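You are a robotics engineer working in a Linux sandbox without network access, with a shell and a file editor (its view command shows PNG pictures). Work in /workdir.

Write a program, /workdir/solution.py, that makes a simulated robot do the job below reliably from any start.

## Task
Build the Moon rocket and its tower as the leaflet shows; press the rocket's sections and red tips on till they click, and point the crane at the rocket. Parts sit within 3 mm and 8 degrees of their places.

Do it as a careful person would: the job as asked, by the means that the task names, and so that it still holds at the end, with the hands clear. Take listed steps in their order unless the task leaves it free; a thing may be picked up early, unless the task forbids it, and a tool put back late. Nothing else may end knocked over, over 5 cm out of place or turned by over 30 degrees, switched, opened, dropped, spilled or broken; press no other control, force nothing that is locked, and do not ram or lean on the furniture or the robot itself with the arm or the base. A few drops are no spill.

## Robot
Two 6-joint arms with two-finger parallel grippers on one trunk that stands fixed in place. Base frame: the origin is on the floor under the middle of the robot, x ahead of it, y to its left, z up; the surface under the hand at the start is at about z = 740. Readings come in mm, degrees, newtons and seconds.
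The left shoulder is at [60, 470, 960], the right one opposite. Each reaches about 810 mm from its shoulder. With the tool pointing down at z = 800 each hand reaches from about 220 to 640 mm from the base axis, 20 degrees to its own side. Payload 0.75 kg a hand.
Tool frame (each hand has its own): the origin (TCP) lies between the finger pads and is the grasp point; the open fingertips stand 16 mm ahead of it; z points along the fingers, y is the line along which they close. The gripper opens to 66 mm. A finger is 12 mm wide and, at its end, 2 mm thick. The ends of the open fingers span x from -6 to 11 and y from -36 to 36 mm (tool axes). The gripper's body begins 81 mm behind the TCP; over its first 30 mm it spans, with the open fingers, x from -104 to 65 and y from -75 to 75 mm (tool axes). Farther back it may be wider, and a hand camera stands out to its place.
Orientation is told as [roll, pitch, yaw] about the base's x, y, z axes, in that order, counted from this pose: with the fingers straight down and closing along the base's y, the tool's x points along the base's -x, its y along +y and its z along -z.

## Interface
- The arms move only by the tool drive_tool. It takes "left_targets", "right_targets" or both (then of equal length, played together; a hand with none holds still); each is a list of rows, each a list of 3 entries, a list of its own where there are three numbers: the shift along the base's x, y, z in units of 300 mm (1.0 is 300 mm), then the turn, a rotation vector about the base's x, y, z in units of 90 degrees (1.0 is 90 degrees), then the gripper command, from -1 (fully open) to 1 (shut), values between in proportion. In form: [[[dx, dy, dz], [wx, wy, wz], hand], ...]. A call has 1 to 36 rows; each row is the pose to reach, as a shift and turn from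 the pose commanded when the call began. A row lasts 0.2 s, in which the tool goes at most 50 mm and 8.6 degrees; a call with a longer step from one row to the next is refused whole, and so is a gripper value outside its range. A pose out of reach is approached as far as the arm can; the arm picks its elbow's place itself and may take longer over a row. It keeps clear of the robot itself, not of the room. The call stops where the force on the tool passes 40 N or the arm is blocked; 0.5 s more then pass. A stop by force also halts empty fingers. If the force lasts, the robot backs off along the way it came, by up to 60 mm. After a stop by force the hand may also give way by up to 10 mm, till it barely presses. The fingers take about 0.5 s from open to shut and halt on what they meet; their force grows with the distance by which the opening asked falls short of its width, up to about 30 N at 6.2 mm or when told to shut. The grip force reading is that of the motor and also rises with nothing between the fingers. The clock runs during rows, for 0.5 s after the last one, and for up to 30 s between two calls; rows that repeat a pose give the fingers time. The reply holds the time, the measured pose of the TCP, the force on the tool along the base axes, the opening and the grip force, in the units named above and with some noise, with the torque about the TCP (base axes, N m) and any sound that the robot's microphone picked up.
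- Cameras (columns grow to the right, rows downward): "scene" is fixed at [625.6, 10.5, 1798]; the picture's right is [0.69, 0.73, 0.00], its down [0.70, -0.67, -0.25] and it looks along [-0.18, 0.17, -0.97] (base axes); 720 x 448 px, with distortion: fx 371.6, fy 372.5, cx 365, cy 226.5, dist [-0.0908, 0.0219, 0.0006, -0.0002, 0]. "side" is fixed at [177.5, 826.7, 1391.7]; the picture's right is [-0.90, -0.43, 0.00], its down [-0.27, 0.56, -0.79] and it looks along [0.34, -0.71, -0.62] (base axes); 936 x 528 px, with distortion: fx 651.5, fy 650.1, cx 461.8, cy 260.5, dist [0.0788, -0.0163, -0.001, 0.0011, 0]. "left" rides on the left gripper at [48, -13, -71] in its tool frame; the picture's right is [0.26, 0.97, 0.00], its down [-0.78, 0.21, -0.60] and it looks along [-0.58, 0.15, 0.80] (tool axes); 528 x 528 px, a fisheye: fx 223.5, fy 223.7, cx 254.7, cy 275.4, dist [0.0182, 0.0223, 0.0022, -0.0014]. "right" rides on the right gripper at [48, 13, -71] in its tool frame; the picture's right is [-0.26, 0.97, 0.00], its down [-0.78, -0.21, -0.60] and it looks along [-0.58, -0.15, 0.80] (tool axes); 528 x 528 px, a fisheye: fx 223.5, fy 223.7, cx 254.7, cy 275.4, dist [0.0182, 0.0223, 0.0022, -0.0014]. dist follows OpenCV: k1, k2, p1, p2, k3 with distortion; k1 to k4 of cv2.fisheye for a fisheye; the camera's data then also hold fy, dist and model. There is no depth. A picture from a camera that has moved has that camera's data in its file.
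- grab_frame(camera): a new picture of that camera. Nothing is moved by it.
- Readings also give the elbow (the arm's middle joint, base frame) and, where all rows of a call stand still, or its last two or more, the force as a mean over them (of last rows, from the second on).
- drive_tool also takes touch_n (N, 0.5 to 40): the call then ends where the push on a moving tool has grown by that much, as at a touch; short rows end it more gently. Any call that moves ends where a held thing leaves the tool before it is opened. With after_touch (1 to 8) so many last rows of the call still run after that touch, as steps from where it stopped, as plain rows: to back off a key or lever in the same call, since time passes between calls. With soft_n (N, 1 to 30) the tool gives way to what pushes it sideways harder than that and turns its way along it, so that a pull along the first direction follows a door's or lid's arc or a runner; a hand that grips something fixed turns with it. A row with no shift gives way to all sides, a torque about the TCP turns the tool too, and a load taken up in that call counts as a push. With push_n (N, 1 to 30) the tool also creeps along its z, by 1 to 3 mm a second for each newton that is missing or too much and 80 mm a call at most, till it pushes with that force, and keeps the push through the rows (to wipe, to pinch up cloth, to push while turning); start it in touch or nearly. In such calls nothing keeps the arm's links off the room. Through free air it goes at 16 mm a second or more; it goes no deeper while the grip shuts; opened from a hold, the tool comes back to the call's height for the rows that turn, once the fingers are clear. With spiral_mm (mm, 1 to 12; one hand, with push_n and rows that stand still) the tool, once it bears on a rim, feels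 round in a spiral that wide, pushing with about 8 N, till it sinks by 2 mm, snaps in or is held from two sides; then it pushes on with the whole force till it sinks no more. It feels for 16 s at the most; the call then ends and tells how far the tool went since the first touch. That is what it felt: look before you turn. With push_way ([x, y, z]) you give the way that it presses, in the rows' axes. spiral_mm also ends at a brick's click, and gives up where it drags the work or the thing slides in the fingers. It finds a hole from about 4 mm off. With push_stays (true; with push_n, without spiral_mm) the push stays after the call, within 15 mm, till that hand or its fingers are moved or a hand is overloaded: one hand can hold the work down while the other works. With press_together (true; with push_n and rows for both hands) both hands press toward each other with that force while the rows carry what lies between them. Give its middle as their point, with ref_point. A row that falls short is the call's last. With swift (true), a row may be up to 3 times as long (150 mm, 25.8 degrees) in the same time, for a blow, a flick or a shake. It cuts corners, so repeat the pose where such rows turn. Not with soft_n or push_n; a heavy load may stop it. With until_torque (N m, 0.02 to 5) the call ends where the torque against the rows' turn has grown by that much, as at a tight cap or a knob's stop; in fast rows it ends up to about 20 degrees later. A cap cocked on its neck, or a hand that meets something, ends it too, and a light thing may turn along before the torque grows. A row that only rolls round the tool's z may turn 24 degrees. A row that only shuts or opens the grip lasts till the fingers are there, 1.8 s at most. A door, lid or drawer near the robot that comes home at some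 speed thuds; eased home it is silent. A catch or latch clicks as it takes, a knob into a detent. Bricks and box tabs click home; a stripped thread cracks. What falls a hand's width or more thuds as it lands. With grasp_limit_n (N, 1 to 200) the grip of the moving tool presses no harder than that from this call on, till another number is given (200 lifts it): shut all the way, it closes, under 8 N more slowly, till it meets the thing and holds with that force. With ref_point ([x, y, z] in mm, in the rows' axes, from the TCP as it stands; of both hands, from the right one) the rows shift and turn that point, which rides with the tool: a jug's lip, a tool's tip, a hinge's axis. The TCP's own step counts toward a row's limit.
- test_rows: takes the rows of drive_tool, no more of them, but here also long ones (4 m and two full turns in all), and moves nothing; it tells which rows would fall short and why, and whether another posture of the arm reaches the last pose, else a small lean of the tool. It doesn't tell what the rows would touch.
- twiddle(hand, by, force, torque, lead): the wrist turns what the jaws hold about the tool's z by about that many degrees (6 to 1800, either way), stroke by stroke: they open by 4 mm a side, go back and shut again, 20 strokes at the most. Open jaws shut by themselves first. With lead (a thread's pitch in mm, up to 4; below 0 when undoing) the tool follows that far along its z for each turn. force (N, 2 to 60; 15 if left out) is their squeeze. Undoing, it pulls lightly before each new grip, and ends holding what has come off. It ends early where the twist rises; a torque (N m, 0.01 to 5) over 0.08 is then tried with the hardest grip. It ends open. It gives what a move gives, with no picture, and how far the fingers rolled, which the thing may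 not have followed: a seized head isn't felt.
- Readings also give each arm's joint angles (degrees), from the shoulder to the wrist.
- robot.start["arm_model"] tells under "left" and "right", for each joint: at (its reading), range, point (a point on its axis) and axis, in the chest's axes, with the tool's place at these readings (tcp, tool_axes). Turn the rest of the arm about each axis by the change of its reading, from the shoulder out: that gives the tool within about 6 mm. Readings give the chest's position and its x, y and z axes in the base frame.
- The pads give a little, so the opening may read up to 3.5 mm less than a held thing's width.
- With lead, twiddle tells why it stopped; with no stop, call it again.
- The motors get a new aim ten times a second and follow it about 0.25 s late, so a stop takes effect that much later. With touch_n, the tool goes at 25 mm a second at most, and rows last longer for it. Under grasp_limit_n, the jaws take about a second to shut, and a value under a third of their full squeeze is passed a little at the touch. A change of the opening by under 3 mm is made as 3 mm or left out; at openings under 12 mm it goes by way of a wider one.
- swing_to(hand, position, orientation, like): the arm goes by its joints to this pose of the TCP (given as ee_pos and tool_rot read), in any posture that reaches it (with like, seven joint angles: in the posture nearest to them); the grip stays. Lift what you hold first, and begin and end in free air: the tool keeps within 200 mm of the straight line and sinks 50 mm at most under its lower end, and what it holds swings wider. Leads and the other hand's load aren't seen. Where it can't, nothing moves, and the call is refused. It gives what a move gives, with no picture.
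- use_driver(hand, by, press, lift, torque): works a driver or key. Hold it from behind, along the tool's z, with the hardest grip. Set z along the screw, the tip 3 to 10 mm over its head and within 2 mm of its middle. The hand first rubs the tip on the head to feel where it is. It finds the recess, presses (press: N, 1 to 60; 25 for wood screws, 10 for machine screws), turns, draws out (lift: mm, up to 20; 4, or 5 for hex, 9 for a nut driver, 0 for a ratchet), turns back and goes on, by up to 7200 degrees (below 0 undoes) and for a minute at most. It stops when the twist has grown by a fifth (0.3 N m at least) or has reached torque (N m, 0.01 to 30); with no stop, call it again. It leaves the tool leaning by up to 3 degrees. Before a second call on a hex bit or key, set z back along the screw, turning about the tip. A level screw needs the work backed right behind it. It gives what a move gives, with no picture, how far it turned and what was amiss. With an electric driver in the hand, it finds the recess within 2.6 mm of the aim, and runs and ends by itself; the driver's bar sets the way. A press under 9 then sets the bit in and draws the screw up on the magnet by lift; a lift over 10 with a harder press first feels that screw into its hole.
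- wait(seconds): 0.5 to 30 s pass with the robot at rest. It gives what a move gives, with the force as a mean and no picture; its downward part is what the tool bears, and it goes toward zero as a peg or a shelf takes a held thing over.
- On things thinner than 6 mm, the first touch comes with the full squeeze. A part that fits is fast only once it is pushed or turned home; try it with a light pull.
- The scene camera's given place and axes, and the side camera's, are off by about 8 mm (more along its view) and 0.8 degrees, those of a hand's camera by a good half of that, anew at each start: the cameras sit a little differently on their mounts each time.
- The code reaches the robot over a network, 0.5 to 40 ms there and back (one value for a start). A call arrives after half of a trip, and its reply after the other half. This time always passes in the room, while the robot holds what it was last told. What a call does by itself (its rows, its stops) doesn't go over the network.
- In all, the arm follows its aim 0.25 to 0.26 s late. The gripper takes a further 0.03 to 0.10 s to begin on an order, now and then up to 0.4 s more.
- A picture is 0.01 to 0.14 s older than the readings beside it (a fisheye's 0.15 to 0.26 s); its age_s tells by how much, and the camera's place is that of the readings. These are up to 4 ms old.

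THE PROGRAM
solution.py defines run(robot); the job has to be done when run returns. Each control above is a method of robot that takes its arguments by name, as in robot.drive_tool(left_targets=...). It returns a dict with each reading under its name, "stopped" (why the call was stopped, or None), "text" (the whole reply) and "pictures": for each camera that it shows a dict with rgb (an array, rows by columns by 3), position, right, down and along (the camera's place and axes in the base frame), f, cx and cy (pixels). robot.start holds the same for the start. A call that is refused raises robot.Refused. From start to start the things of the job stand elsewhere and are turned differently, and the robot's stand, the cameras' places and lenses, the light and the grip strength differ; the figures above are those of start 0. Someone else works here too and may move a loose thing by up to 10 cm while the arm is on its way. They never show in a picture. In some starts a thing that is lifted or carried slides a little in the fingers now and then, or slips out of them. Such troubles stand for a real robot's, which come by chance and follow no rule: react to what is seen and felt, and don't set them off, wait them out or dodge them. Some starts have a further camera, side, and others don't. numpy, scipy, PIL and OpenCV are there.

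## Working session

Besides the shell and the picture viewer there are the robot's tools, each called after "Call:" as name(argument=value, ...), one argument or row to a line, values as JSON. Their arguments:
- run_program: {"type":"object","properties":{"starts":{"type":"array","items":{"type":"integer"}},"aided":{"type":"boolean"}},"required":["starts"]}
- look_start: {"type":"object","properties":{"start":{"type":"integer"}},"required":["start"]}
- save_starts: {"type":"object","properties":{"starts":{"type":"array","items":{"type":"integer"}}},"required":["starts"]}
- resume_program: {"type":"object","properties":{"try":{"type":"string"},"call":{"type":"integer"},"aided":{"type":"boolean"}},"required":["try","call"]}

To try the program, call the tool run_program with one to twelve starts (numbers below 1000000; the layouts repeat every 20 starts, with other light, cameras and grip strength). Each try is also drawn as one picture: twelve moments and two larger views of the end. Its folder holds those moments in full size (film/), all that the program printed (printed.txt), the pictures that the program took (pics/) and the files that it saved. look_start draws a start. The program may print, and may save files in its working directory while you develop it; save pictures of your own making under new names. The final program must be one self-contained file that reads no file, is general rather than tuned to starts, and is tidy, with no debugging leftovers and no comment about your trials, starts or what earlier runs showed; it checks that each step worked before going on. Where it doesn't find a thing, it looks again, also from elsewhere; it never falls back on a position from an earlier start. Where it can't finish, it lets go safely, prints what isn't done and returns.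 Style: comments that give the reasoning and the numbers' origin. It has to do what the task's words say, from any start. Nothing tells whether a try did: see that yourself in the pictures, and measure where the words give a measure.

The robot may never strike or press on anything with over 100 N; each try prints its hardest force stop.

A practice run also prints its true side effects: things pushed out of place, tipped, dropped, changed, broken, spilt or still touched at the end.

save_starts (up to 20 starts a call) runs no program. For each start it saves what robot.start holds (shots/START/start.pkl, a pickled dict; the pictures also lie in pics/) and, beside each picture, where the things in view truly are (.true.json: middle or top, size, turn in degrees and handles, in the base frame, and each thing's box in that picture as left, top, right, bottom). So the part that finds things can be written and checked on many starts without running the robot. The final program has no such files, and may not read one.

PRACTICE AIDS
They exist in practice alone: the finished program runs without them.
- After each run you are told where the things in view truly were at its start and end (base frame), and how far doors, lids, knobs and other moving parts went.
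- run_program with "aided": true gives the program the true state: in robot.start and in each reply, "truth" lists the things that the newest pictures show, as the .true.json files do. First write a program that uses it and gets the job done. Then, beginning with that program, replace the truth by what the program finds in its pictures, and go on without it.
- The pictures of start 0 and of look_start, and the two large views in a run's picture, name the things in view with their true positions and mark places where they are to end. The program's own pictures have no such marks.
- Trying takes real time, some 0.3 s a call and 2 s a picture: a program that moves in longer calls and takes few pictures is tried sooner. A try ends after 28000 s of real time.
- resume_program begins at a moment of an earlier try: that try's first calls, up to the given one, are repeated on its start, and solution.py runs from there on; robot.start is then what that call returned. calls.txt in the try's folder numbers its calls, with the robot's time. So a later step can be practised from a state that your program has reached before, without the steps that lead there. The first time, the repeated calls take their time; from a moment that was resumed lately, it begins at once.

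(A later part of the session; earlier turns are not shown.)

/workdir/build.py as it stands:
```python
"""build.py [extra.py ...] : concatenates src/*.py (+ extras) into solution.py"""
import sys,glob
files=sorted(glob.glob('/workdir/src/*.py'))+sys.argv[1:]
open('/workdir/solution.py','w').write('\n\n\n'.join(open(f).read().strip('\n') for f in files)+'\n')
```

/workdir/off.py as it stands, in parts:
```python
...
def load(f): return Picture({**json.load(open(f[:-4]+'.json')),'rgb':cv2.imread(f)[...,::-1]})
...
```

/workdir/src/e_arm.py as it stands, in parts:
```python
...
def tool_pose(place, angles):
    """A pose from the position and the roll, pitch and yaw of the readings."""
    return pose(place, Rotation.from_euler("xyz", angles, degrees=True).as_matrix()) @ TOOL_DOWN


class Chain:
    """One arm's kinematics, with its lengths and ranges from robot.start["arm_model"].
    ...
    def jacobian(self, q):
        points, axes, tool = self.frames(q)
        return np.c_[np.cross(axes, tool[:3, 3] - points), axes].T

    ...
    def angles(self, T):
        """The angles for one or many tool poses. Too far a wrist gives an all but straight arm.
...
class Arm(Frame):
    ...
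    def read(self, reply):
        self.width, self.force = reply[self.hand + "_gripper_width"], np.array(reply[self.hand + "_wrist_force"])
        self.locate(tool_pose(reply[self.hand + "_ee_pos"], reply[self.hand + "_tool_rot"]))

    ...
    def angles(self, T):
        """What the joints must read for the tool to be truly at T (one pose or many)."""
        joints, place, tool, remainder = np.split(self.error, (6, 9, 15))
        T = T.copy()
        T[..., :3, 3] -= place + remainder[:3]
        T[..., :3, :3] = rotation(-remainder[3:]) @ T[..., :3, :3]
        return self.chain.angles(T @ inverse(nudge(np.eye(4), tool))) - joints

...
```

Call:
resume_program(
  try="016_start22",
  call=566,
)

```text
start 22: the program ran to its end; ended at 1054 s after 9 calls; force stops 0; side effects: none; picture: runs/020_start22/film.png
truly, at the start (base frame, mm): launch pad middle [420.0, 47.0, 758.0], turned 136.0 degrees; tail section middle [390.0, 395.0, 765.0], turned -93.0 degrees; red tail fin middle [282.0, 389.0, 761.0], turned -93.0 degrees; red tail fin middle [277.0, 294.0, 761.0], turned -93.0 degrees; red tail fin middle [324.0, 387.0, 761.0], turned -93.0 degrees; red tail fin middle [319.0, 292.0, 761.0], turned -93.0 degrees; strap-on booster middle [482.0, 316.0, 797.0], turned -93.0 degrees; tower section middle [485.0, -230.0, 800.0], turned -90.0 degrees; strap-on booster middle [479.0, 256.0, 797.0], turned -93.0 degrees; tower section middle [485.0, -290.0, 800.0], turned -90.0 degrees; yellow crane middle [395.0, -282.0, 759.0], turned -38.0 degrees; first stage middle [482.0, 391.0, 788.0], turned -93.0 degrees; black interstage ring middle [298.0, -153.0, 756.0], turned -90.0 degrees; second stage middle [482.0, -153.0, 776.0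], turned -90.0 degrees; third stage middle [390.0, -145.0, 767.0], turned -90.0 degrees; silver capsule middle [298.0, -227.0, 761.0], turned -90.0 degrees
truly, at the end (base frame, mm): launch pad middle [420.0, 47.0, 758.0], turned 136.0 degrees; tail section middle [391.0, 75.0, 783.0], turned -89.0 degrees; red tail fin middle [350.0, 74.0, 779.0], turned -179.0 degrees; red tail fin middle [391.0, 34.0, 779.0], turned -90.0 degrees; red tail fin middle [391.0, 116.0, 779.0], turned 91.0 degrees; red tail fin middle [432.0, 76.0, 779.0], turned 1.0 degrees; strap-on booster middle [423.0, 44.0, 815.0], turned -111.0 degrees; tower section middle [473.0, -6.0, 818.0], turned -133.0 degrees; strap-on booster middle [359.0, 106.0, 815.0], turned -113.0 degrees; tower section middle [473.0, -6.0, 918.0], turned 49.0 degrees; yellow crane middle [455.0, 10.0, 977.0], turned 140.0 degrees; first stage middle [390.0, 75.0, 840.0], turned -92.0 degrees; black interstage ring middle [390.0, 75.0, 889.0], turned -84.0 degrees; second stage middle [390.0, 75.0, 925.0], turned 16.0 degrees; third stage middle [390.0, 75.0, 972.0], turned 43.0 degrees; silver capsule middle [390.0, 75.0, 1004.0], turned 57.0 degrees
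1018.5 [3.8, -5.1, 0.5] []
1023.0 [3.5, -3.5, 0.2] []
1027.5 [2.5, -3.3, 0.0] []
1032.0 [2.6, -2.0, 0.0] []
1036.5 [1.3, -2.7, -0.1] []
1041.0 [1.2, -2.3, -0.2] []
1045.5 [1.9, -1.3, 0.2] []
1050.0 [0.6, -0.1, 0.6] []
1054.5 [1.5, -1.3, -0.2] []
```

```bash
cd /workdir; awk '($1>=366 && $1<=385)||($1>=400 && $1<=410)||($1>=426 && $1<=441)||($1>=456 && $1<=466)' runs/016_start22/log.txt | grep -v " look" | cut -c1-150; grep -h "heard" runs/01[256]*/log.txt | awk '{$1="";print}' | sort | uniq -c
```

```text
 366   650   move [ 0.3  1.5 -1.9] part [ 0.4  1.5 13.1  0.1 -0.1 -0. ] F [ 1.5  0.9 -2.7]
 368   651   move [1.2 2.9 0.5] part [ 1.3  2.8 13.  -0.  -0.1 -0.1] F [4.8 8.1 0.8]
 369   652   move [ 0.6  1.  -0.3] part [ 0.7  0.9 12.2 -0.1 -0.1 -0.1] F [ 5.1  8.3 -0.9]
 370   653   move [-1.3  2.   0.6] part [-1.4  2.  13.1  0.1  0.2  0.3] F [5.6 8.5 0.1]
 371   655   move [0.1 1.7 5. ] part [ 0.4  2.2 11.   0.5 -0.3  0. ] F [2.6 5.7 4.8]
 372   656     pressing part [ 0.3  2.  10.9  0.7 -0.3 -0.1] F [2.1 4.  5.6] w 48.1
 373   658     pressing part [-0.2  1.1 10.7  0.5 -0.2 -0.1] F [2.1 3.1 7.3] w 48.1
 374   660   pressed [4, 8] part [ 0.2  1.1 10.3  0.7 -0.1 -0.4] F [2.2 3.6 0.7]
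 375   664   stir 1 part [-0.9 -2.4  2.9 -0.7  0.3  0.2] F [5.3 8.1 3.2]
 376   666     pressing part [-1.6 -2.8  3.1 -0.4  0.2  0.2] F [5.7 6.8 5.7] w 48.1
 377   668   pressed [8] part [-1.3 -2.7  3.2 -0.4  0.1  0.2] F [4.7 7.2 0.2]
 378   669     pressing part [-1.9 -3.8  3.2 -0.4  0.1  0.1] F [2.  2.4 5.2] w 48.1
 379   671     pressing part [-2.4 -4.9  3.1 -0.5  0.1  0.2] F [ 5.   8.4 11.8] w 48.1
 380   672     pressing part [-3.2 -5.9  3.  -0.8 -0.   0.4] F [ 0.5  1.7 14.6] w 48.1
 381   674     pressing part [-3.3 -6.2  3.  -0.8 -0.   0.4] F [ 2.9  3.7 18.5] w 48.1
 382         !! ['heard: snap, pop']
 382   675     pressing part [-3.9 -6.5  1.9 -1.   0.1  0.4] F [ 2.7  3.9 23.1] w 48.1
 383         !! ['heard: snap']
 383   677   pressed (10, 16, 21, 26, 30, 34, 37) part [-4.6 -6.2  2.1 -0.7  0.1  0.4] F [4.6 6.8 2.2]
 384   678   grip 66.0 -> 65.9 0.0 [ 0.3 -0.6 -0.1]
 385   681   move [-1.2 -0.7  0.2]  F [-4.8 -7.9 -2. ]
 385   681  CONFIRM
 401   715   move [ 1.8 -0.5  0.6] part [ 1.8 -0.5 13.4 -0.2 -0.1  0.3] F [0.5 1.3 2.2]
 403   716   move [ 0.2 -0.  -1.1] part [ 0.1 -0.1 11.2 -0.2  0.2 -0.3] F [ 4.3  5.1 -0.9]
 404   717   move [-0.3 -0.1 -1.7] part [-0.3  0.   4.1  0.2 -0.1 -0. ] F [2.  2.3 2.2]
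 405   719     pressing part [-0.4 -0.2  1.4  0.1 -0.4  0.2] F [ 2.7  4.8 11.9] w 33.8
 406   720     pressing part [-0.4 -0.5  1.2  0.  -0.4  0.3] F [ 2.2  3.7 17. ] w 33.8
 407         !! ['heard: snap, pop']
 407   722     pressing part [-0.6 -1.6  0.5 -0.2 -0.2  0.2] F [ 1.9  2.3 20.1] w 33.8
 408   724   pressed (10, 16, 21, 26, 30, 34, 37) part [-0.7 -0.3  0.4  0.1 -0.4  0.3] F [-0.2  0.6  0.9]
 409   725   grip 51.0 -> 50.8 0.1 [-0.4  0.1 -0.1]
 410   728   move [-1.2 -0.6 -0.7]  F [ 0.5 -1.5 -4.1]
 410   728  CONFIRM
 426   761   move [-0.9  0.6 -0. ] part [-1.   0.6 11.8  0.2  0.3  0.3] F [4.3 7.4 0.5]
 428   763   move [ 1.1 -0.3  2.2] part [ 1.1 -0.2  7.   0.1  0.1 -0.2] F [0.3 0.8 2.4]
 429   765     pressing part [ 0.2 -0.6  1.7 -0.5  0.4 -0.2] F [-1.2 -1.3  4.3] w 23.5
 430   766   pressed [4, 8] part [ 0.4 -0.7  1.8 -0.5  0.4 -0.3] F [-1.8 -2.2 -0.3]
 431   768     pressing part [ 0.4 -1.   1.5 -0.8  0.2 -0.3] F [-1.9 -2.4 11.5] w 23.5
 432         !! ['heard: snap']
 432   770     pressing part [-0.1 -0.9  0.5 -0.9  0.3 -0.5] F [-1.  -1.8 17. ] w 23.5
 433   771   pressed (10, 16, 21, 26, 30, 34, 37) part [-0.8 -0.7  0.6 -0.9  0.5 -0.6] F [-3.4 -4.7 -1.3]
 434   772   grip 41.0 -> 40.5 0.1 [ 0.2 -0.6 -0.3]
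 435   775   move [ 0.4  0.7 -0.9]  F [-0.3  2.7 -2.3]
 435   775  CONFIRM
 436   775  RELOCATE
 437   780  travel right [ 340. -258. 1000.] [-0.1 -0.8 -1.3] q [ 35.  -7. 110.   3.  68.   1.] bias [ 0.  -0.1  0.2 -0.1 -0.2  0.1]
 439   784  travel right [ 340. -258.  970.] [ 1.6 -0.2  0.9] q [ 39.  -3. 112.  -5.  66.  48.] bias [ 0.1 -0.1  0.2  0.  -0.1  0.1]
 441   790  travel right [ 340. -258.  970.] [-0.1  1.   0.6] q [ 31.  -3. 112.  11.  67. -46.] bias [ 0.  -0.1  0.2 -0.  -0.  -0. ]
 457   825   move [-0.6  0.1 -0.4] part [-0.6  0.1 10.2 -0.  -0.1  0.1] F [5.8 7.6 2. ]
 459   827   move [-0.4 -0.3  3.3] part [-0.4 -0.3  6.9  0.2  0.  -0.1] F [2.4 3.7 2.1]
 460   828     pressing part [-1.2 -1.5  1.8 -0.   0.5 -0.3] F [2.2 3.3 2.7] w 13.4
 461   830   pressed [4, 8] part [-2.  -0.9  2.3  0.2  0.7 -0.4] F [4.  4.  2.6]
 462   832     pressing part [-1.8 -2.   1.9  0.3  0.8 -0.7] F [ 3.6  6.  12. ] w 13.4
 463         !! ['heard: snap']
 463   833     pressing part [-2.9 -3.5  0.9 -0.1  1.1 -0.7] F [ 4.4  5.5 16.4] w 13.4
 464   835   pressed (10, 16, 21, 26, 30, 34, 37) part [-3.8 -3.   1.1  0.1  1.3 -0.6] F [2.4 3.4 1.2]
 465   836   grip 30.8 -> 30.4 0.1 [ 1.7 -0.3  0.2]
 466   838   move [-1.2 -1.3 -1.7]  F [-5.7 -6.5 -1.9]
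 466   838  CONFIRM
     27  !! ['heard: snap']
      5  !! ['heard: snap, pop']
      1  !! ['heard: thud']
      1  229 !! ['heard: snap']
      1  240 !! ['heard: snap']
      1  270 !! ['heard: snap']
      1  343 !! ['heard: snap']
      1  352 !! ['heard: snap']
      1  385 !! ['heard: snap']
      1  422 !! ['heard: snap']
      2  438 !! ['heard: snap']
      1  464 !! ['heard: crash']
      1  488 !! ['heard: snap']
      1  519 !! ['heard: snap']
      1  536 !! ['heard: snap']
      1  557 !! ['heard: snap, pop']
      1  559 !! ['heard: snap']
      1  584 !! ['heard: snap']
      1  595 !! ['heard: snap']
      1  630 !! ['heard: snap']
      1  686 !! ['heard: snap']
```

```bash
cd /workdir; for f in $(grep -l "pop" runs/01[2-6]*/log.txt); do echo $f; grep -B3 -A6 "pop" $f | grep -v " look" | cut -c1-130; done | grep -v 016_start22 | head -70; grep -h -i "pop" runs/009*/printed.txt runs/01[01]*/printed.txt | head
```

```text
runs/012_start0/log.txt
 331   552   move [-0.4  0.2  2.5 -0.1 -0.2  0.1] part [-0.3  0.2  4.3 -0.1 -0.2  0.1] F [ 0.4 -0.1  1.8]
 332   554     pressing part [-1.8  1.   1.5  0.2 -0.1  0.2] F [ 2.6 -0.5 10.4] w 33.3
 333   555     pressing part [-2.6  1.   0.7  0.4 -0.  -0.2] F [ 1.2  0.3 15.2] w 33.3
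 334   557    !!  ['heard: snap, pop']
 334   557     pressing part [-2.7  1.6 -0.1  0.6  0.  -0.2] F [ 5.5 -2.3 23.5] w 33.3
 335   559    !!  ['heard: snap']
 335   559   pressed [10, 16, 22, 27, 31] part [-2.1  0.9 -0.1  0.4 -0.2 -0.1] F [ 3.2 -1.8  4.1]
 336   560   grip 51.0 -> 51.3 0.0 [-0.4  1.3 -1.   0.5  0.2  0.1]
 337   563   move [-2.7  0.7 -4.9  0.5  0.4 -0.2]  F [ 0.   0.  -2.8]
runs/016_start21/log.txt
 498   907   pressed [4, 8] part [-2.4  2.3  3.1  0.6  0.5 -0. ] F [0.5 0.8 1.2]
 499   908     pressing part [-2.4  2.2  2.9  0.5  0.4 -0. ] F [ 2.4 -4.4  9.7] w 23.6
 500   910     pressing part [-3.2  3.5  2.6  0.7  0.6 -0. ] F [ 3.7 -5.4 15.7] w 23.6
 501         !! ['heard: snap, pop']
 501   911     pressing part [-4.3  4.5  1.   0.9  0.9  0.1] F [ 3.6 -4.3 18.3] w 23.6
 502   913   pressed (10, 16, 21, 26, 30, 34, 37) part [-5.2  5.1  1.8  1.   1.   0. ] F [-0.2  0.8  0.3]
 503   914   grip 41.0 -> 40.7 0.0 [ 0.1 -0.7  0.3]
 504   917   move [-0.2 -0.9  0.1]  F [-3.5  6.  -1.9]
 504   917  CONFIRM
 379   671     pressing part [-2.4 -4.9  3.1 -0.5  0.1  0.2] F [ 5.   8.4 11.8] w 48.1
 380   672     pressing part [-3.2 -5.9  3.  -0.8 -0.   0.4] F [ 0.5  1.7 14.6] w 48.1
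 381   674     pressing part [-3.3 -6.2  3.  -0.8 -0.   0.4] F [ 2.9  3.7 18.5] w 48.1
 382         !! ['heard: snap, pop']
 382   675     pressing part [-3.9 -6.5  1.9 -1.   0.1  0.4] F [ 2.7  3.9 23.1] w 48.1
 383         !! ['heard: snap']
 383   677   pressed (10, 16, 21, 26, 30, 34, 37) part [-4.6 -6.2  2.1 -0.7  0.1  0.4] F [4.6 6.8 2.2]
 384   678   grip 66.0 -> 65.9 0.0 [ 0.3 -0.6 -0.1]
 385   681   move [-1.2 -0.7  0.2]  F [-4.8 -7.9 -2. ]
 385   681  CONFIRM
--
 404   717   move [-0.3 -0.1 -1.7] part [-0.3  0.   4.1  0.2 -0.1 -0. ] F [2.  2.3 2.2]
 405   719     pressing part [-0.4 -0.2  1.4  0.1 -0.4  0.2] F [ 2.7  4.8 11.9] w 33.8
 406   720     pressing part [-0.4 -0.5  1.2  0.  -0.4  0.3] F [ 2.2  3.7 17. ] w 33.8
 407         !! ['heard: snap, pop']
 407   722     pressing part [-0.6 -1.6  0.5 -0.2 -0.2  0.2] F [ 1.9  2.3 20.1] w 33.8
 408   724   pressed (10, 16, 21, 26, 30, 34, 37) part [-0.7 -0.3  0.4  0.1 -0.4  0.3] F [-0.2  0.6  0.9]
 409   725   grip 51.0 -> 50.8 0.1 [-0.4  0.1 -0.1]
 410   728   move [-1.2 -0.6 -0.7]  F [ 0.5 -1.5 -4.1]
 410   728  CONFIRM
runs/016_start25/log.txt
 416   798     pressing part [-0.7 -1.4  2.4 -0.1 -0.3  0.6] F [4.2 5.8 8.2] w 48.1
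 417   800     pressing part [-0.9 -1.7  2.5 -0.1 -0.2  0.6] F [1.  1.8 9. ] w 48.1
 418   801     pressing part [-0.8 -1.5  2.3 -0.1 -0.2  0.7] F [ 2.4  4.5 15.8] w 48.1
 419         !! ['heard: snap, pop']
 419   803     pressing part [-1.2 -1.7  0.7 -0.1 -0.2  0.7] F [ 0.3  2.3 18.4] w 48.1
 420         !! ['heard: snap']
 420   804   pressed (10, 16, 21, 26, 30, 34, 37) part [-1.2 -1.7  0.7 -0.1 -0.3  0.6] F [3.8 2.7 3. ]
 421   806   grip 66.0 -> 66.0 0.0 [-0.7 -0.6  0.5]
 422   809   move [-0.6 -1.6 -3.1]  F [-3.5 -5.3 -2. ]
 422   809  CONFIRM
--
 449   855     pressing part [-1.  -1.8  1.8 -0.4  0.2 -0.4] F [-0.9  0.1  4.8] w 33.4
 450   857     pressing part [-1.1 -1.8  1.6 -0.4  0.2 -0.4] F [ 1.3  1.4 11.6] w 33.4
 451   858     pressing part [-0.9 -1.2  1.4 -0.3  0.1 -0.4] F [ 1.3  2.1 16.8] w 33.4
 452         !! ['heard: snap, pop']
 452   860     pressing part [-1.2 -1.6  0.3 -0.4  0.2 -0.4] F [ 1.1  1.6 20.1] w 33.4
 453   862   pressed (10, 16, 21, 26, 30, 34, 37) part [-1.  -1.4  0.4 -0.3  0.1 -0.4] F [1.  1.4 1.1]
 454   863   grip 51.0 -> 51.4 0.0 [ 0.8 -0.1  0.1]
 455   866   move [ 0.1 -0.2 -0.1]  F [-0.7  0.3 -2.5]
 455   866  CONFIRM
```

```bash
cd /workdir; cat > solution.py <<'E'
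import numpy as np
def run(robot):
    H=lambda r:print(r['time'],r['right_ee_pos'],r['right_wrist_force'],[l for l in r['text'].splitlines() if l.startswith('heard')])
    for k in range(6):
        H(robot.drive_tool(right_targets=[[[0,0,j/300],[0,0,0],1] for j in (1,2,3,3)]))
E
```

```text
(no output)
```

Call:
resume_program(
  try="016_start22",
  call=408,
)

```text
start 22: the program ran to its end; ended at 731 s after 6 calls; force stops 0; side effects: rk third is still touched; picture: runs/021_start22/film.png
truly, at the start (base frame, mm): launch pad middle [420.0, 47.0, 758.0], turned 136.0 degrees; tail section middle [390.0, 395.0, 765.0], turned -93.0 degrees; red tail fin middle [282.0, 389.0, 761.0], turned -93.0 degrees; red tail fin middle [277.0, 294.0, 761.0], turned -93.0 degrees; red tail fin middle [324.0, 387.0, 761.0], turned -93.0 degrees; red tail fin middle [319.0, 292.0, 761.0], turned -93.0 degrees; strap-on booster middle [482.0, 316.0, 797.0], turned -93.0 degrees; tower section middle [485.0, -230.0, 800.0], turned -90.0 degrees; strap-on booster middle [479.0, 256.0, 797.0], turned -93.0 degrees; tower section middle [485.0, -290.0, 800.0], turned -90.0 degrees; yellow crane middle [395.0, -282.0, 759.0], turned -38.0 degrees; first stage middle [482.0, 391.0, 788.0], turned -93.0 degrees; black interstage ring middle [298.0, -153.0, 756.0], turned -90.0 degrees; second stage middle [482.0, -153.0, 776.0], turned -90.0 degrees; third stage middle [390.0, -145.0, 767.0], turned -90.0 degrees; silver capsule middle [298.0, -227.0, 761.0], turned -90.0 degrees
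truly, at the end (base frame, mm): launch pad middle [420.0, 47.0, 758.0], turned 136.0 degrees; tail section middle [391.0, 75.0, 783.0], turned -89.0 degrees; red tail fin middle [350.0, 75.0, 779.0], turned -179.0 degrees; red tail fin middle [391.0, 34.0, 779.0], turned -90.0 degrees; red tail fin middle [391.0, 116.0, 779.0], turned 91.0 degrees; red tail fin middle [432.0, 76.0, 779.0], turned 1.0 degrees; strap-on booster middle [423.0, 44.0, 815.0], turned -111.0 degrees; tower section middle [485.0, -230.0, 800.0], turned -90.0 degrees; strap-on booster middle [359.0, 106.0, 815.0], turned -113.0 degrees; tower section middle [485.0, -290.0, 800.0], turned -90.0 degrees; yellow crane middle [395.0, -282.0, 759.0], turned -38.0 degrees; first stage middle [391.0, 73.0, 846.0], turned -92.0 degrees; black interstage ring middle [390.0, 72.0, 894.0], turned -84.0 degrees; second stage middle [389.0, 72.0, 930.0], turned 16.0 degrees; third stage middle [388.0, 71.0, 977.0], turned 43.0 degrees; silver capsule middle [298.0, -227.0, 761.0], turned -90.0 degrees
724.8 [397.4, 61.7, 968.7] [-1.6, -1.9, -0.5] []
726.1 [396.5, 61.2, 968.7] [-1.9, -2.4, -2.1] []
727.4 [395.9, 60.3, 969.2] [-2.6, -3.0, -3.2] []
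728.7 [395.6, 60.0, 969.3] [-1.6, -2.9, -2.7] []
730.0 [395.9, 60.4, 972.3] [-1.8, -3.5, -3.2] []
731.3 [395.9, 60.2, 974.0] [-2.2, -3.7, -4.3] []
```

```bash
cd /workdir; awk '($1>=198 && $1<=206)||($1>=334 && $1<=340)' runs/016_start22/log.txt | grep -v " look" | cut -c1-150; cat > solution.py <<'E'
import numpy as np
def run(robot):
    H=lambda r:print(r['time'],r['right_ee_pos'],r['right_wrist_force'],r['stopped'],[l for l in r['text'].splitlines() if l.startswith('heard')])
    for f in (8,11,14,17,20,23,26,29):
        H(robot.drive_tool(right_targets=[[[0,0,0],[0,0,0],1]]*10,push_n=f,push_way=[0,0,-1]))
E
```

```text
 199   379   move [-0.3 -0.4  0.6] part [-0.2 -0.5  6.5 -0.  -0.   0.1] F [-0.4  0.3  1.4]
 200   381     pressing part [-1.  -0.2  2.7 -0.   0.1  0.1] F [-0.6 -0.4  3.8] w 48.3
 201   382   pressed [4, 8] part [-0.8 -0.3  2.8 -0.1  0.   0.1] F [ 0.3 -1.   1.1]
 202   384     pressing part [-0.8 -0.5  2.4 -0.2  0.1  0.1] F [-1.8  1.2 13.5] w 48.3
 203   386     pressing part [-0.8 -0.4  2.  -0.2  0.   0.1] F [-1.8 -0.1 18.2] w 48.3
 204         !! ['heard: snap']
 204   387     pressing part [-0.3 -1.1  1.2 -0.4 -0.1  0. ] F [ 2.7 -4.5 23.8] w 48.3
 205   389   pressed (10, 16, 21, 26, 30, 34, 37) part [-0.3 -0.9  1.5 -0.4 -0.1  0. ] F [-2.   1.7  2.3]
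 206   390   grip 66.0 -> 65.9 0.2 [-0.2  0.2 -0.1]
 334   592   move [-0.6 -0.4 -0.1] part [-0.6 -0.4  5.8 -0.   0.2 -0.1] F [0.5 0.4 1.6]
 335   593     pressing part [-1.1 -0.1  3.3 -0.1  0.2 -0.1] F [ 1.1 -1.1  5.2] w 48.9
 336   595   pressed [4, 8] part [-2.  -0.7  3.7 -0.3  0.3 -0.2] F [0.1 1.  2. ]
 337   596     pressing part [-0.7 -0.1  2.9 -0.5  0.1 -0.2] F [ 3.2 -3.5 11.5] w 48.9
 338   598     pressing part [-0.9 -0.5  2.6 -0.7  0.2 -0.3] F [ 3.7 -4.2 16. ] w 48.9
 339         !! ['heard: snap']
 339   600     pressing part [-1.   0.1  1.3 -0.3  0.1 -0.3] F [ 3.7 -4.7 19.5] w 48.9
 340   601   pressed (10, 16, 21, 26, 30, 34, 37) part [-1.  -0.1  1.6 -0.5  0.2 -0.4] F [0.  0.2 2.1]
```

Call:
resume_program(
  try="016_start22",
  call=408,
)

```text
start 22: the program ran to its end; ended at 744 s after 8 calls; force stops 0; side effects: rk third is still touched; picture: runs/022_start22/film.png
truly, at the start (base frame, mm): launch pad middle [420.0, 47.0, 758.0], turned 136.0 degrees; tail section middle [390.0, 395.0, 765.0], turned -93.0 degrees; red tail fin middle [282.0, 389.0, 761.0], turned -93.0 degrees; red tail fin middle [277.0, 294.0, 761.0], turned -93.0 degrees; red tail fin middle [324.0, 387.0, 761.0], turned -93.0 degrees; red tail fin middle [319.0, 292.0, 761.0], turned -93.0 degrees; strap-on booster middle [482.0, 316.0, 797.0], turned -93.0 degrees; tower section middle [485.0, -230.0, 800.0], turned -90.0 degrees; strap-on booster middle [479.0, 256.0, 797.0], turned -93.0 degrees; tower section middle [485.0, -290.0, 800.0], turned -90.0 degrees; yellow crane middle [395.0, -282.0, 759.0], turned -38.0 degrees; first stage middle [482.0, 391.0, 788.0], turned -93.0 degrees; black interstage ring middle [298.0, -153.0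, 756.0], turned -90.0 degrees; second stage middle [482.0, -153.0, 776.0], turned -90.0 degrees; third stage middle [390.0, -145.0, 767.0], turned -90.0 degrees; silver capsule middle [298.0, -227.0, 761.0], turned -90.0 degrees
truly, at the end (base frame, mm): launch pad middle [420.0, 47.0, 758.0], turned 136.0 degrees; tail section middle [391.0, 76.0, 784.0], turned -90.0 degrees; red tail fin middle [350.0, 75.0, 779.0], turned -179.0 degrees; red tail fin middle [391.0, 34.0, 779.0], turned -90.0 degrees; red tail fin middle [391.0, 116.0, 779.0], turned 91.0 degrees; red tail fin middle [432.0, 76.0, 779.0], turned 1.0 degrees; strap-on booster middle [423.0, 44.0, 815.0], turned -111.0 degrees; tower section middle [485.0, -230.0, 800.0], turned -90.0 degrees; strap-on booster middle [359.0, 106.0, 815.0], turned -113.0 degrees; tower section middle [485.0, -290.0, 800.0], turned -90.0 degrees; yellow crane middle [395.0, -282.0, 759.0], turned -38.0 degrees; first stage middle [393.0, 80.0, 843.0], turned -93.0 degrees; black interstage ring middle [396.0, 85.0, 891.0], turned -85.0 degrees; second stage middle [398.0, 88.0, 927.0], turned 15.0 degrees; third stage middle [400.0, 93.0, 973.0], turned 40.0 degrees; silver capsule middle [298.0, -227.0, 761.0], turned -90.0 degrees
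726.0 [400.1, 64.7, 968.4] [1.4, 2.6, 8.5] None []
728.5 [400.8, 65.5, 968.4] [0.7, 2.8, 12.6] None []
731.0 [401.9, 67.2, 968.5] [-0.4, 0.5, 14.9] None []
733.5 [403.5, 69.5, 968.6] [0.7, -0.2, 17.8] None []
736.0 [405.0, 71.2, 968.4] [1.3, 1.6, 21.0] None []
738.5 [406.1, 73.1, 968.3] [0.4, -0.4, 23.8] None []
741.0 [408.1, 75.0, 968.1] [0.3, -0.9, 27.4] None []
743.5 [410.0, 77.2, 967.7] [0.9, -1.0, 31.8] None []
```

```bash
cd /workdir; python - <<'E'
import pickle
s=pickle.load(open('shots/2/start.pkl','rb'))
import numpy as np
def plain(x): return {k:plain(v) for k,v in x.items()} if isinstance(x,dict) else np.array(x).tolist()
open('ex/model.py','w').write('MODEL=%r\n'%plain(s['arm_model']))
E
cat > ex/x1.py <<'E'
np.set_printoptions(precision=1,suppress=True)
def run(robot):
    hand='right'; ch=Chain(MODEL[hand],np.array([0,0,960.])); r=robot.start
    T=lambda r: tool_pose(r[hand+'_ee_pos'],r[hand+'_tool_rot'])
    T0=T(r); q=ch.angles(T0); J=ch.jacobian(q); C=J@(-J[2]/Arm.STIFFNESS); print(C[:3],np.degrees(C[3:]))
    ref=T0[:2,3]+(0.7,0.3); now=np.zeros(6); trim=np.zeros(6)
    for f in (5,10,14,17,20,23,26,29,31,33,20,10,0):
        goal=f*C+trim
        d=goal-now; now=goal
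        r=robot.drive_tool(**{hand+'_targets':[[list(d[:3]*k/300),list(np.degrees(d[3:])*k/90),1] for k in (.33,.67,1,1)]})
        e=T(r)[:2,3]-ref; trim[:2]-=e
        print(f,gap(T0,T(r))[:3],np.degrees(gap(T0,T(r))[3:]),trim[:2],r[hand+'_wrist_force'],r['stopped'],[l for l in r['text'].splitlines() if l.startswith('heard')])
E
python build.py ex/model.py ex/x1.py
```

```text
(no output)
```

Call:
resume_program(
  try="016_start22",
  call=408,
)

```text
start 22: the program ran to its end; ended at 741 s after 13 calls; force stops 0; side effects: rk third is still touched; picture: runs/023_start22/film.png
truly, at the start (base frame, mm): launch pad middle [420.0, 47.0, 758.0], turned 136.0 degrees; tail section middle [390.0, 395.0, 765.0], turned -93.0 degrees; red tail fin middle [282.0, 389.0, 761.0], turned -93.0 degrees; red tail fin middle [277.0, 294.0, 761.0], turned -93.0 degrees; red tail fin middle [324.0, 387.0, 761.0], turned -93.0 degrees; red tail fin middle [319.0, 292.0, 761.0], turned -93.0 degrees; strap-on booster middle [482.0, 316.0, 797.0], turned -93.0 degrees; tower section middle [485.0, -230.0, 800.0], turned -90.0 degrees; strap-on booster middle [479.0, 256.0, 797.0], turned -93.0 degrees; tower section middle [485.0, -290.0, 800.0], turned -90.0 degrees; yellow crane middle [395.0, -282.0, 759.0], turned -38.0 degrees; first stage middle [482.0, 391.0, 788.0], turned -93.0 degrees; black interstage ring middle [298.0, -153.0, 756.0], turned -90.0 degrees; second stage middle [482.0, -153.0, 776.0], turned -90.0 degrees; third stage middle [390.0, -145.0, 767.0], turned -90.0 degrees; silver capsule middle [298.0, -227.0, 761.0], turned -90.0 degrees
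truly, at the end (base frame, mm): launch pad middle [420.0, 47.0, 758.0], turned 136.0 degrees; tail section middle [391.0, 75.0, 784.0], turned -89.0 degrees; red tail fin middle [350.0, 75.0, 779.0], turned -179.0 degrees; red tail fin middle [391.0, 34.0, 779.0], turned -90.0 degrees; red tail fin middle [391.0, 116.0, 779.0], turned 91.0 degrees; red tail fin middle [432.0, 76.0, 779.0], turned 1.0 degrees; strap-on booster middle [423.0, 44.0, 815.0], turned -111.0 degrees; tower section middle [485.0, -230.0, 800.0], turned -90.0 degrees; strap-on booster middle [359.0, 106.0, 815.0], turned -113.0 degrees; tower section middle [485.0, -290.0, 800.0], turned -90.0 degrees; yellow crane middle [395.0, -282.0, 759.0], turned -38.0 degrees; first stage middle [391.0, 75.0, 841.0], turned -92.0 degrees; black interstage ring middle [391.0, 75.0, 889.0], turned -84.0 degrees; second stage middle [391.0, 75.0, 925.0], turned 16.0 degrees; third stage middle [391.0, 75.0, 972.0], turned 42.0 degrees; silver capsule middle [298.0, -227.0, 761.0], turned -90.0 degrees
[-0.4 -0.5 -2.5] [-0.3  0.2  0. ]
5 [-0.3 -0.4  0.1] [-0.2  0.1 -0. ] [1.  0.7] [0.0, -0.3, 5.3] None []
10 [-0.2 -0.5  0.1] [-0.2  0.1 -0. ] [1.9 1.5] [1.8, 2.6, 9.8] None []
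14 [ 0.2 -0.2  0.1] [-0.4  0.4 -0. ] [2.4 2. ] [-1.2, -0.8, 13.8] None []
17 [0.6 0.1 0.1] [-0.5  0.5  0.2] [2.5 2.2] [-2.5, -2.8, 15.9] None []
20 [0.6 0.3 0. ] [-0.7  0.5  0.2] [2.6 2.2] [-2.4, -3.5, 17.8] None []
23 [ 0.9  0.3 -0.1] [-0.7  0.5  0.2] [2.4 2.2] [-2.2, -2.7, 22.1] None []
26 [ 0.9  0.3 -0.1] [-0.7  0.4  0.1] [2.2 2.2] [0.1, 2.7, 25.7] None []
29 [ 1.   0.2 -0.2] [-0.7  0.4  0.2] [1.9 2.3] [-1.0, -1.8, 28.2] None []
31 [ 0.9  0.  -0.6] [-1.1  0.3  0.3] [1.7 2.6] [-2.8, -1.1, 28.4] None []
33 [ 1.  -0.1 -0.9] [-1.2  0.4  0.2] [1.4 3. ] [-3.3, -5.3, 28.9] None []
20 [ 1.   0.5 -1.1] [-1.   0.4  0.1] [1.1 2.8] [-2.3, -3.0, 18.5] None []
10 [ 1.1  0.9 -1.2] [-0.7  0.3  0.1] [0.7 2.2] [1.3, 1.4, 11.7] None []
0 [ 0.8  1.4 -1.2] [-0.5  0.3  0.1] [0.6 1.1] [0.3, 0.2, 0.9] None []
```

```bash
cd /workdir; cat > ex/x1.py <<'E'
np.set_printoptions(precision=1,suppress=True)
def run(robot):
    hand='right'; ch=Chain(MODEL[hand],np.array([0,0,960.])); r=robot.start
    T=lambda r: tool_pose(r[hand+'_ee_pos'],r[hand+'_tool_rot'])
    T0=T(r); q=ch.angles(T0); J=ch.jacobian(q); C=J@(-J[2]/Arm.STIFFNESS)
    ref=T0[:2,3]+(0.7,0.3); now=np.zeros(6); trim=np.zeros(6)
    for f in (5,10,17,23,27,27,10,0,-2,-4,-5,-6,-7,0,5,10,14,17,20,23,26,28,10,0,-2,-4,-5,-6,-7):
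        goal=f*C+trim
        d=goal-now; now=goal
        r=robot.drive_tool(**{hand+'_targets':[[list(d[:3]*k/300),list(np.degrees(d[3:])*k/90),1] for k in (.33,.67,1,1)]})
        e=T(r)[:2,3]-ref; trim[:2]-=e*.8
        print(f,gap(T0,T(r))[:3],r[hand+'_wrist_force'][2],r['stopped'] or '',*[l for l in r['text'].splitlines() if l.startswith('heard')])
E
python build.py ex/model.py ex/x1.py
```

```text
(no output)
```

Call:
resume_program(
  try="016_start22",
  call=408,
)

```text
start 22: the program ran to its end; ended at 762 s after 29 calls; force stops 0; side effects: rk third is still touched; picture: runs/024_start22/film.png
truly, at the start (base frame, mm): launch pad middle [420.0, 47.0, 758.0], turned 136.0 degrees; tail section middle [390.0, 395.0, 765.0], turned -93.0 degrees; red tail fin middle [282.0, 389.0, 761.0], turned -93.0 degrees; red tail fin middle [277.0, 294.0, 761.0], turned -93.0 degrees; red tail fin middle [324.0, 387.0, 761.0], turned -93.0 degrees; red tail fin middle [319.0, 292.0, 761.0], turned -93.0 degrees; strap-on booster middle [482.0, 316.0, 797.0], turned -93.0 degrees; tower section middle [485.0, -230.0, 800.0], turned -90.0 degrees; strap-on booster middle [479.0, 256.0, 797.0], turned -93.0 degrees; tower section middle [485.0, -290.0, 800.0], turned -90.0 degrees; yellow crane middle [395.0, -282.0, 759.0], turned -38.0 degrees; first stage middle [482.0, 391.0, 788.0], turned -93.0 degrees; black interstage ring middle [298.0, -153.0, 756.0], turned -90.0 degrees; second stage middle [482.0, -153.0, 776.0], turned -90.0 degrees; third stage middle [390.0, -145.0, 767.0], turned -90.0 degrees; silver capsule middle [298.0, -227.0, 761.0], turned -90.0 degrees
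truly, at the end (base frame, mm): launch pad middle [420.0, 47.0, 758.0], turned 136.0 degrees; tail section middle [391.0, 75.0, 783.0], turned -89.0 degrees; red tail fin middle [350.0, 75.0, 779.0], turned -179.0 degrees; red tail fin middle [391.0, 34.0, 779.0], turned -90.0 degrees; red tail fin middle [391.0, 116.0, 779.0], turned 91.0 degrees; red tail fin middle [432.0, 76.0, 779.0], turned 1.0 degrees; strap-on booster middle [423.0, 44.0, 815.0], turned -111.0 degrees; tower section middle [485.0, -230.0, 800.0], turned -90.0 degrees; strap-on booster middle [359.0, 106.0, 815.0], turned -113.0 degrees; tower section middle [485.0, -290.0, 800.0], turned -90.0 degrees; yellow crane middle [395.0, -282.0, 759.0], turned -38.0 degrees; first stage middle [391.0, 74.0, 842.0], turned -93.0 degrees; black interstage ring middle [391.0, 74.0, 890.0], turned -85.0 degrees; second stage middle [391.0, 74.0, 926.0], turned 16.0 degrees; third stage middle [391.0, 74.0, 973.0], turned 42.0 degrees; silver capsule middle [298.0, -227.0, 761.0], turned -90.0 degrees
5 [-0.3 -0.4  0.1] 5.3 
10 [-0.2 -0.5  0.1] 9.8 
17 [ 0.1 -0.3  0.1] 16.6 
23 [ 0.5 -0.2  0.2] 19.9 
27 [ 0.5 -0.3  0.2] 24.1 
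27 [ 0.5 -0.2  0.1] 23.5 
10 [0.4 0.7 0.1] 10.2 
0 [0.7 1.2 0.1] -0.3 
-2 [1.6 2.7 1.8] -0.2 
-4 [1.6 2.6 1.6] -0.1 
-5 [2.1 3.  1.2] -0.8 
-6 [1.  1.2 1.3] -0.8 
-7 [0.7 0.5 2.9] -1.7 
0 [-0.2 -1.   1.1] 2.4 
5 [-0.9 -2.3  1.2] 6.7 
10 [-1.  -2.4  1. ] 10.0 
14 [-0.2 -1.6  0.9] 13.3 
17 [0.5 0.4 1.1] 16.2 
20 [0.8 0.6 1.1] 20.4 
23 [ 0.9  0.5 -0.2] 22.3 
26 [ 1.1  0.4 -0.3] 25.4 
28 [ 0.9  0.2 -0.2] 25.0 
10 [ 1.2  0.9 -0.4] 10.5 
0 [ 1.4  1.4 -0.4] 0.7 
-2 [ 1.7  2.1 -0.6] 1.3 
-4 [ 1.6  1.9 -0.7] 1.9 
-5 [ 1.7  1.7 -0.2] -0.2 
-6 [0.9 0.1 1.6] -0.7 
-7 [ 0.5 -0.1  1.1] -2.0
```

```bash
cd /workdir; cat > ex/x1.py <<'E'
np.set_printoptions(precision=1,suppress=True)
def run(robot):
    hand='right'; ch=Chain(MODEL[hand],np.array([0,0,960.])); S=dict(r=robot.start,now=np.zeros(6),trim=np.zeros(6))
    T=lambda r: tool_pose(r[hand+'_ee_pos'],r[hand+'_tool_rot'])
    T0=T(S['r']); q=ch.angles(T0); J=ch.jacobian(q); C=J@(-J[2]/Arm.STIFFNESS)
    ref=T0[:2,3]+(0.7,0.3)
    def go(f):
        goal=f*C+S['trim']; d=goal-S['now']; S['now']=goal
        r=robot.drive_tool(**{hand+'_targets':[[list(d[:3]*k/300),list(np.degrees(d[3:])*k/90),1] for k in (.33,.67,1,1)]})
        e=T(r)[:2,3]-ref; S['trim'][:2]-=e*.8
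        print(f,gap(T0,T(r))[:3],r[hand+'_wrist_force'][2],r['stopped'] or '',*[l for l in r['text'].splitlines() if l.startswith('heard')])
        return gap(T0,T(r))[2]
    def lift(z):
        for f in np.arange(-3,-16,-1):
            if go(f)>z: break
    lift(5.5)
    for f in (-3,0,5,10,14,17,20,23,26,28,10,0): go(f)
    lift(5)
E
python build.py ex/model.py ex/x1.py
```

```text
(no output)
```

Call:
resume_program(
  try="016_start22",
  call=408,
)

```text
start 22: the program ran to its end; ended at 755 s after 24 calls; force stops 0; side effects: rk third is still touched; picture: runs/025_start22/film.png
truly, at the start (base frame, mm): launch pad middle [420.0, 47.0, 758.0], turned 136.0 degrees; tail section middle [390.0, 395.0, 765.0], turned -93.0 degrees; red tail fin middle [282.0, 389.0, 761.0], turned -93.0 degrees; red tail fin middle [277.0, 294.0, 761.0], turned -93.0 degrees; red tail fin middle [324.0, 387.0, 761.0], turned -93.0 degrees; red tail fin middle [319.0, 292.0, 761.0], turned -93.0 degrees; strap-on booster middle [482.0, 316.0, 797.0], turned -93.0 degrees; tower section middle [485.0, -230.0, 800.0], turned -90.0 degrees; strap-on booster middle [479.0, 256.0, 797.0], turned -93.0 degrees; tower section middle [485.0, -290.0, 800.0], turned -90.0 degrees; yellow crane middle [395.0, -282.0, 759.0], turned -38.0 degrees; first stage middle [482.0, 391.0, 788.0], turned -93.0 degrees; black interstage ring middle [298.0, -153.0, 756.0], turned -90.0 degrees; second stage middle [482.0, -153.0, 776.0], turned -90.0 degrees; third stage middle [390.0, -145.0, 767.0], turned -90.0 degrees; silver capsule middle [298.0, -227.0, 761.0], turned -90.0 degrees
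truly, at the end (base frame, mm): launch pad middle [420.0, 47.0, 758.0], turned 136.0 degrees; tail section middle [391.0, 75.0, 784.0], turned -89.0 degrees; red tail fin middle [350.0, 75.0, 779.0], turned -179.0 degrees; red tail fin middle [391.0, 34.0, 779.0], turned -90.0 degrees; red tail fin middle [391.0, 116.0, 779.0], turned 91.0 degrees; red tail fin middle [432.0, 76.0, 779.0], turned 1.0 degrees; strap-on booster middle [423.0, 44.0, 815.0], turned -111.0 degrees; tower section middle [485.0, -230.0, 800.0], turned -90.0 degrees; strap-on booster middle [359.0, 106.0, 815.0], turned -113.0 degrees; tower section middle [485.0, -290.0, 800.0], turned -90.0 degrees; yellow crane middle [395.0, -282.0, 759.0], turned -38.0 degrees; first stage middle [391.0, 76.0, 847.0], turned -92.0 degrees; black interstage ring middle [391.0, 75.0, 895.0], turned -84.0 degrees; second stage middle [391.0, 75.0, 932.0], turned 16.0 degrees; third stage middle [391.0, 75.0, 979.0], turned 43.0 degrees; silver capsule middle [298.0, -227.0, 761.0], turned -90.0 degrees
-3 [-0.3 -0.1  0.2] -2.1 
-4 [-0.1  0.1  2.1] -2.4 
-5 [0.4 1.1 4.7] -2.6 
-6 [0.6 1.4 5.1] -2.5 
-7 [1.2 3.1 6.3] -1.5 
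-3 [0.7 1.2 3. ] -1.0 
0 [0.9 0.  1.3] 3.2 
5 [-0.3 -1.   1.1] 7.6 
10 [-0.4 -1.4  1.2] 9.4 
14 [-0.7 -2.2  1. ] 13.8 
17 [ 0.2 -0.3  1.3] 17.5 
20 [ 0.3 -0.4  0.1] 18.1 
23 [0.7 0.  0.1] 20.5 
26 [0.7 0.1 0. ] 25.1 
28 [0.7 0.1 0. ] 26.7 
10 [1.1 1.3 0. ] 11.9 
0 [ 1.4  2.2 -0.1] 0.1 
-3 [1.6 2.5 0. ] -1.3 
-4 [ 2.1  2.8 -0.1] 0.3 
-5 [1.7 2.1 0.1] -1.5 
-6 [1.2 0.3 3.2] -1.4 
-7 [ 1.  -0.1  2.6] -2.9 
-8 [1.1 0.4 4. ] -2.5 
-9 [0.7 1.  6.5] -0.5
```

```bash
cd /workdir; sed -i "s/hand='right'/hand='left'/; s/+(0.7,0.3)/+(1,0)/" ex/x1.py; python - <<'E'
s=open('/workdir/ex/x1.py').read()
s=s[:s.index('    lift(5.5)')]+'    lift(4.5)\n'
open('/workdir/ex/x1.py','w').write(s)
E
python build.py ex/model.py ex/x1.py
```

```text
(no output)
```

Call:
resume_program(
  try="016_start22",
  call=340,
)

```text
start 22: the program ran to its end; ended at 614 s after 10 calls; force stops 0; side effects: rk ring is still touched; picture: runs/026_start22/film.png
truly, at the start (base frame, mm): launch pad middle [420.0, 47.0, 758.0], turned 136.0 degrees; tail section middle [390.0, 395.0, 765.0], turned -93.0 degrees; red tail fin middle [282.0, 389.0, 761.0], turned -93.0 degrees; red tail fin middle [277.0, 294.0, 761.0], turned -93.0 degrees; red tail fin middle [324.0, 387.0, 761.0], turned -93.0 degrees; red tail fin middle [319.0, 292.0, 761.0], turned -93.0 degrees; strap-on booster middle [482.0, 316.0, 797.0], turned -93.0 degrees; tower section middle [485.0, -230.0, 800.0], turned -90.0 degrees; strap-on booster middle [479.0, 256.0, 797.0], turned -93.0 degrees; tower section middle [485.0, -290.0, 800.0], turned -90.0 degrees; yellow crane middle [395.0, -282.0, 759.0], turned -38.0 degrees; first stage middle [482.0, 391.0, 788.0], turned -93.0 degrees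; black interstage ring middle [298.0, -153.0, 756.0], turned -90.0 degrees; second stage middle [482.0, -153.0, 776.0], turned -90.0 degrees; third stage middle [390.0, -145.0, 767.0], turned -90.0 degrees; silver capsule middle [298.0, -227.0, 761.0], turned -90.0 degrees
truly, at the end (base frame, mm): launch pad middle [420.0, 47.0, 758.0], turned 136.0 degrees; tail section middle [391.0, 75.0, 790.0], turned -89.0 degrees; red tail fin middle [350.0, 75.0, 779.0], turned -179.0 degrees; red tail fin middle [391.0, 34.0, 779.0], turned -90.0 degrees; red tail fin middle [391.0, 116.0, 779.0], turned 91.0 degrees; red tail fin middle [432.0, 76.0, 779.0], turned 1.0 degrees; strap-on booster middle [423.0, 44.0, 815.0], turned -111.0 degrees; tower section middle [485.0, -230.0, 800.0], turned -90.0 degrees; strap-on booster middle [359.0, 106.0, 815.0], turned -113.0 degrees; tower section middle [485.0, -290.0, 800.0], turned -90.0 degrees; yellow crane middle [395.0, -282.0, 759.0], turned -38.0 degrees; first stage middle [391.0, 75.0, 847.0], turned -92.0 degrees; black interstage ring middle [391.0, 75.0, 895.0], turned -84.0 degrees; second stage middle [482.0, -153.0, 776.0], turned -90.0 degrees; third stage middle [390.0, -145.0, 767.0], turned -90.0 degrees; silver capsule middle [298.0, -227.0, 761.0], turned -90.0 degrees
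-3 [0.  0.1 0.1] -1.2 
-4 [ 0.9 -0.6  0.7] -0.7 
-5 [ 0.9 -0.6  0.7] -2.0 
-6 [ 0.5 -0.9  1. ] -2.1 
-7 [ 1.3 -1.3  1.6] -1.6 
-8 [ 1.3 -1.2  1.7] -3.1 
-9 [ 1.3 -1.3  2. ] -3.1 
-10 [ 1.8 -1.6  2.6] -2.4 
-11 [ 1.4 -1.5  3.6] -2.4 
-12 [ 1.7 -1.2  6.5] -3.2
```

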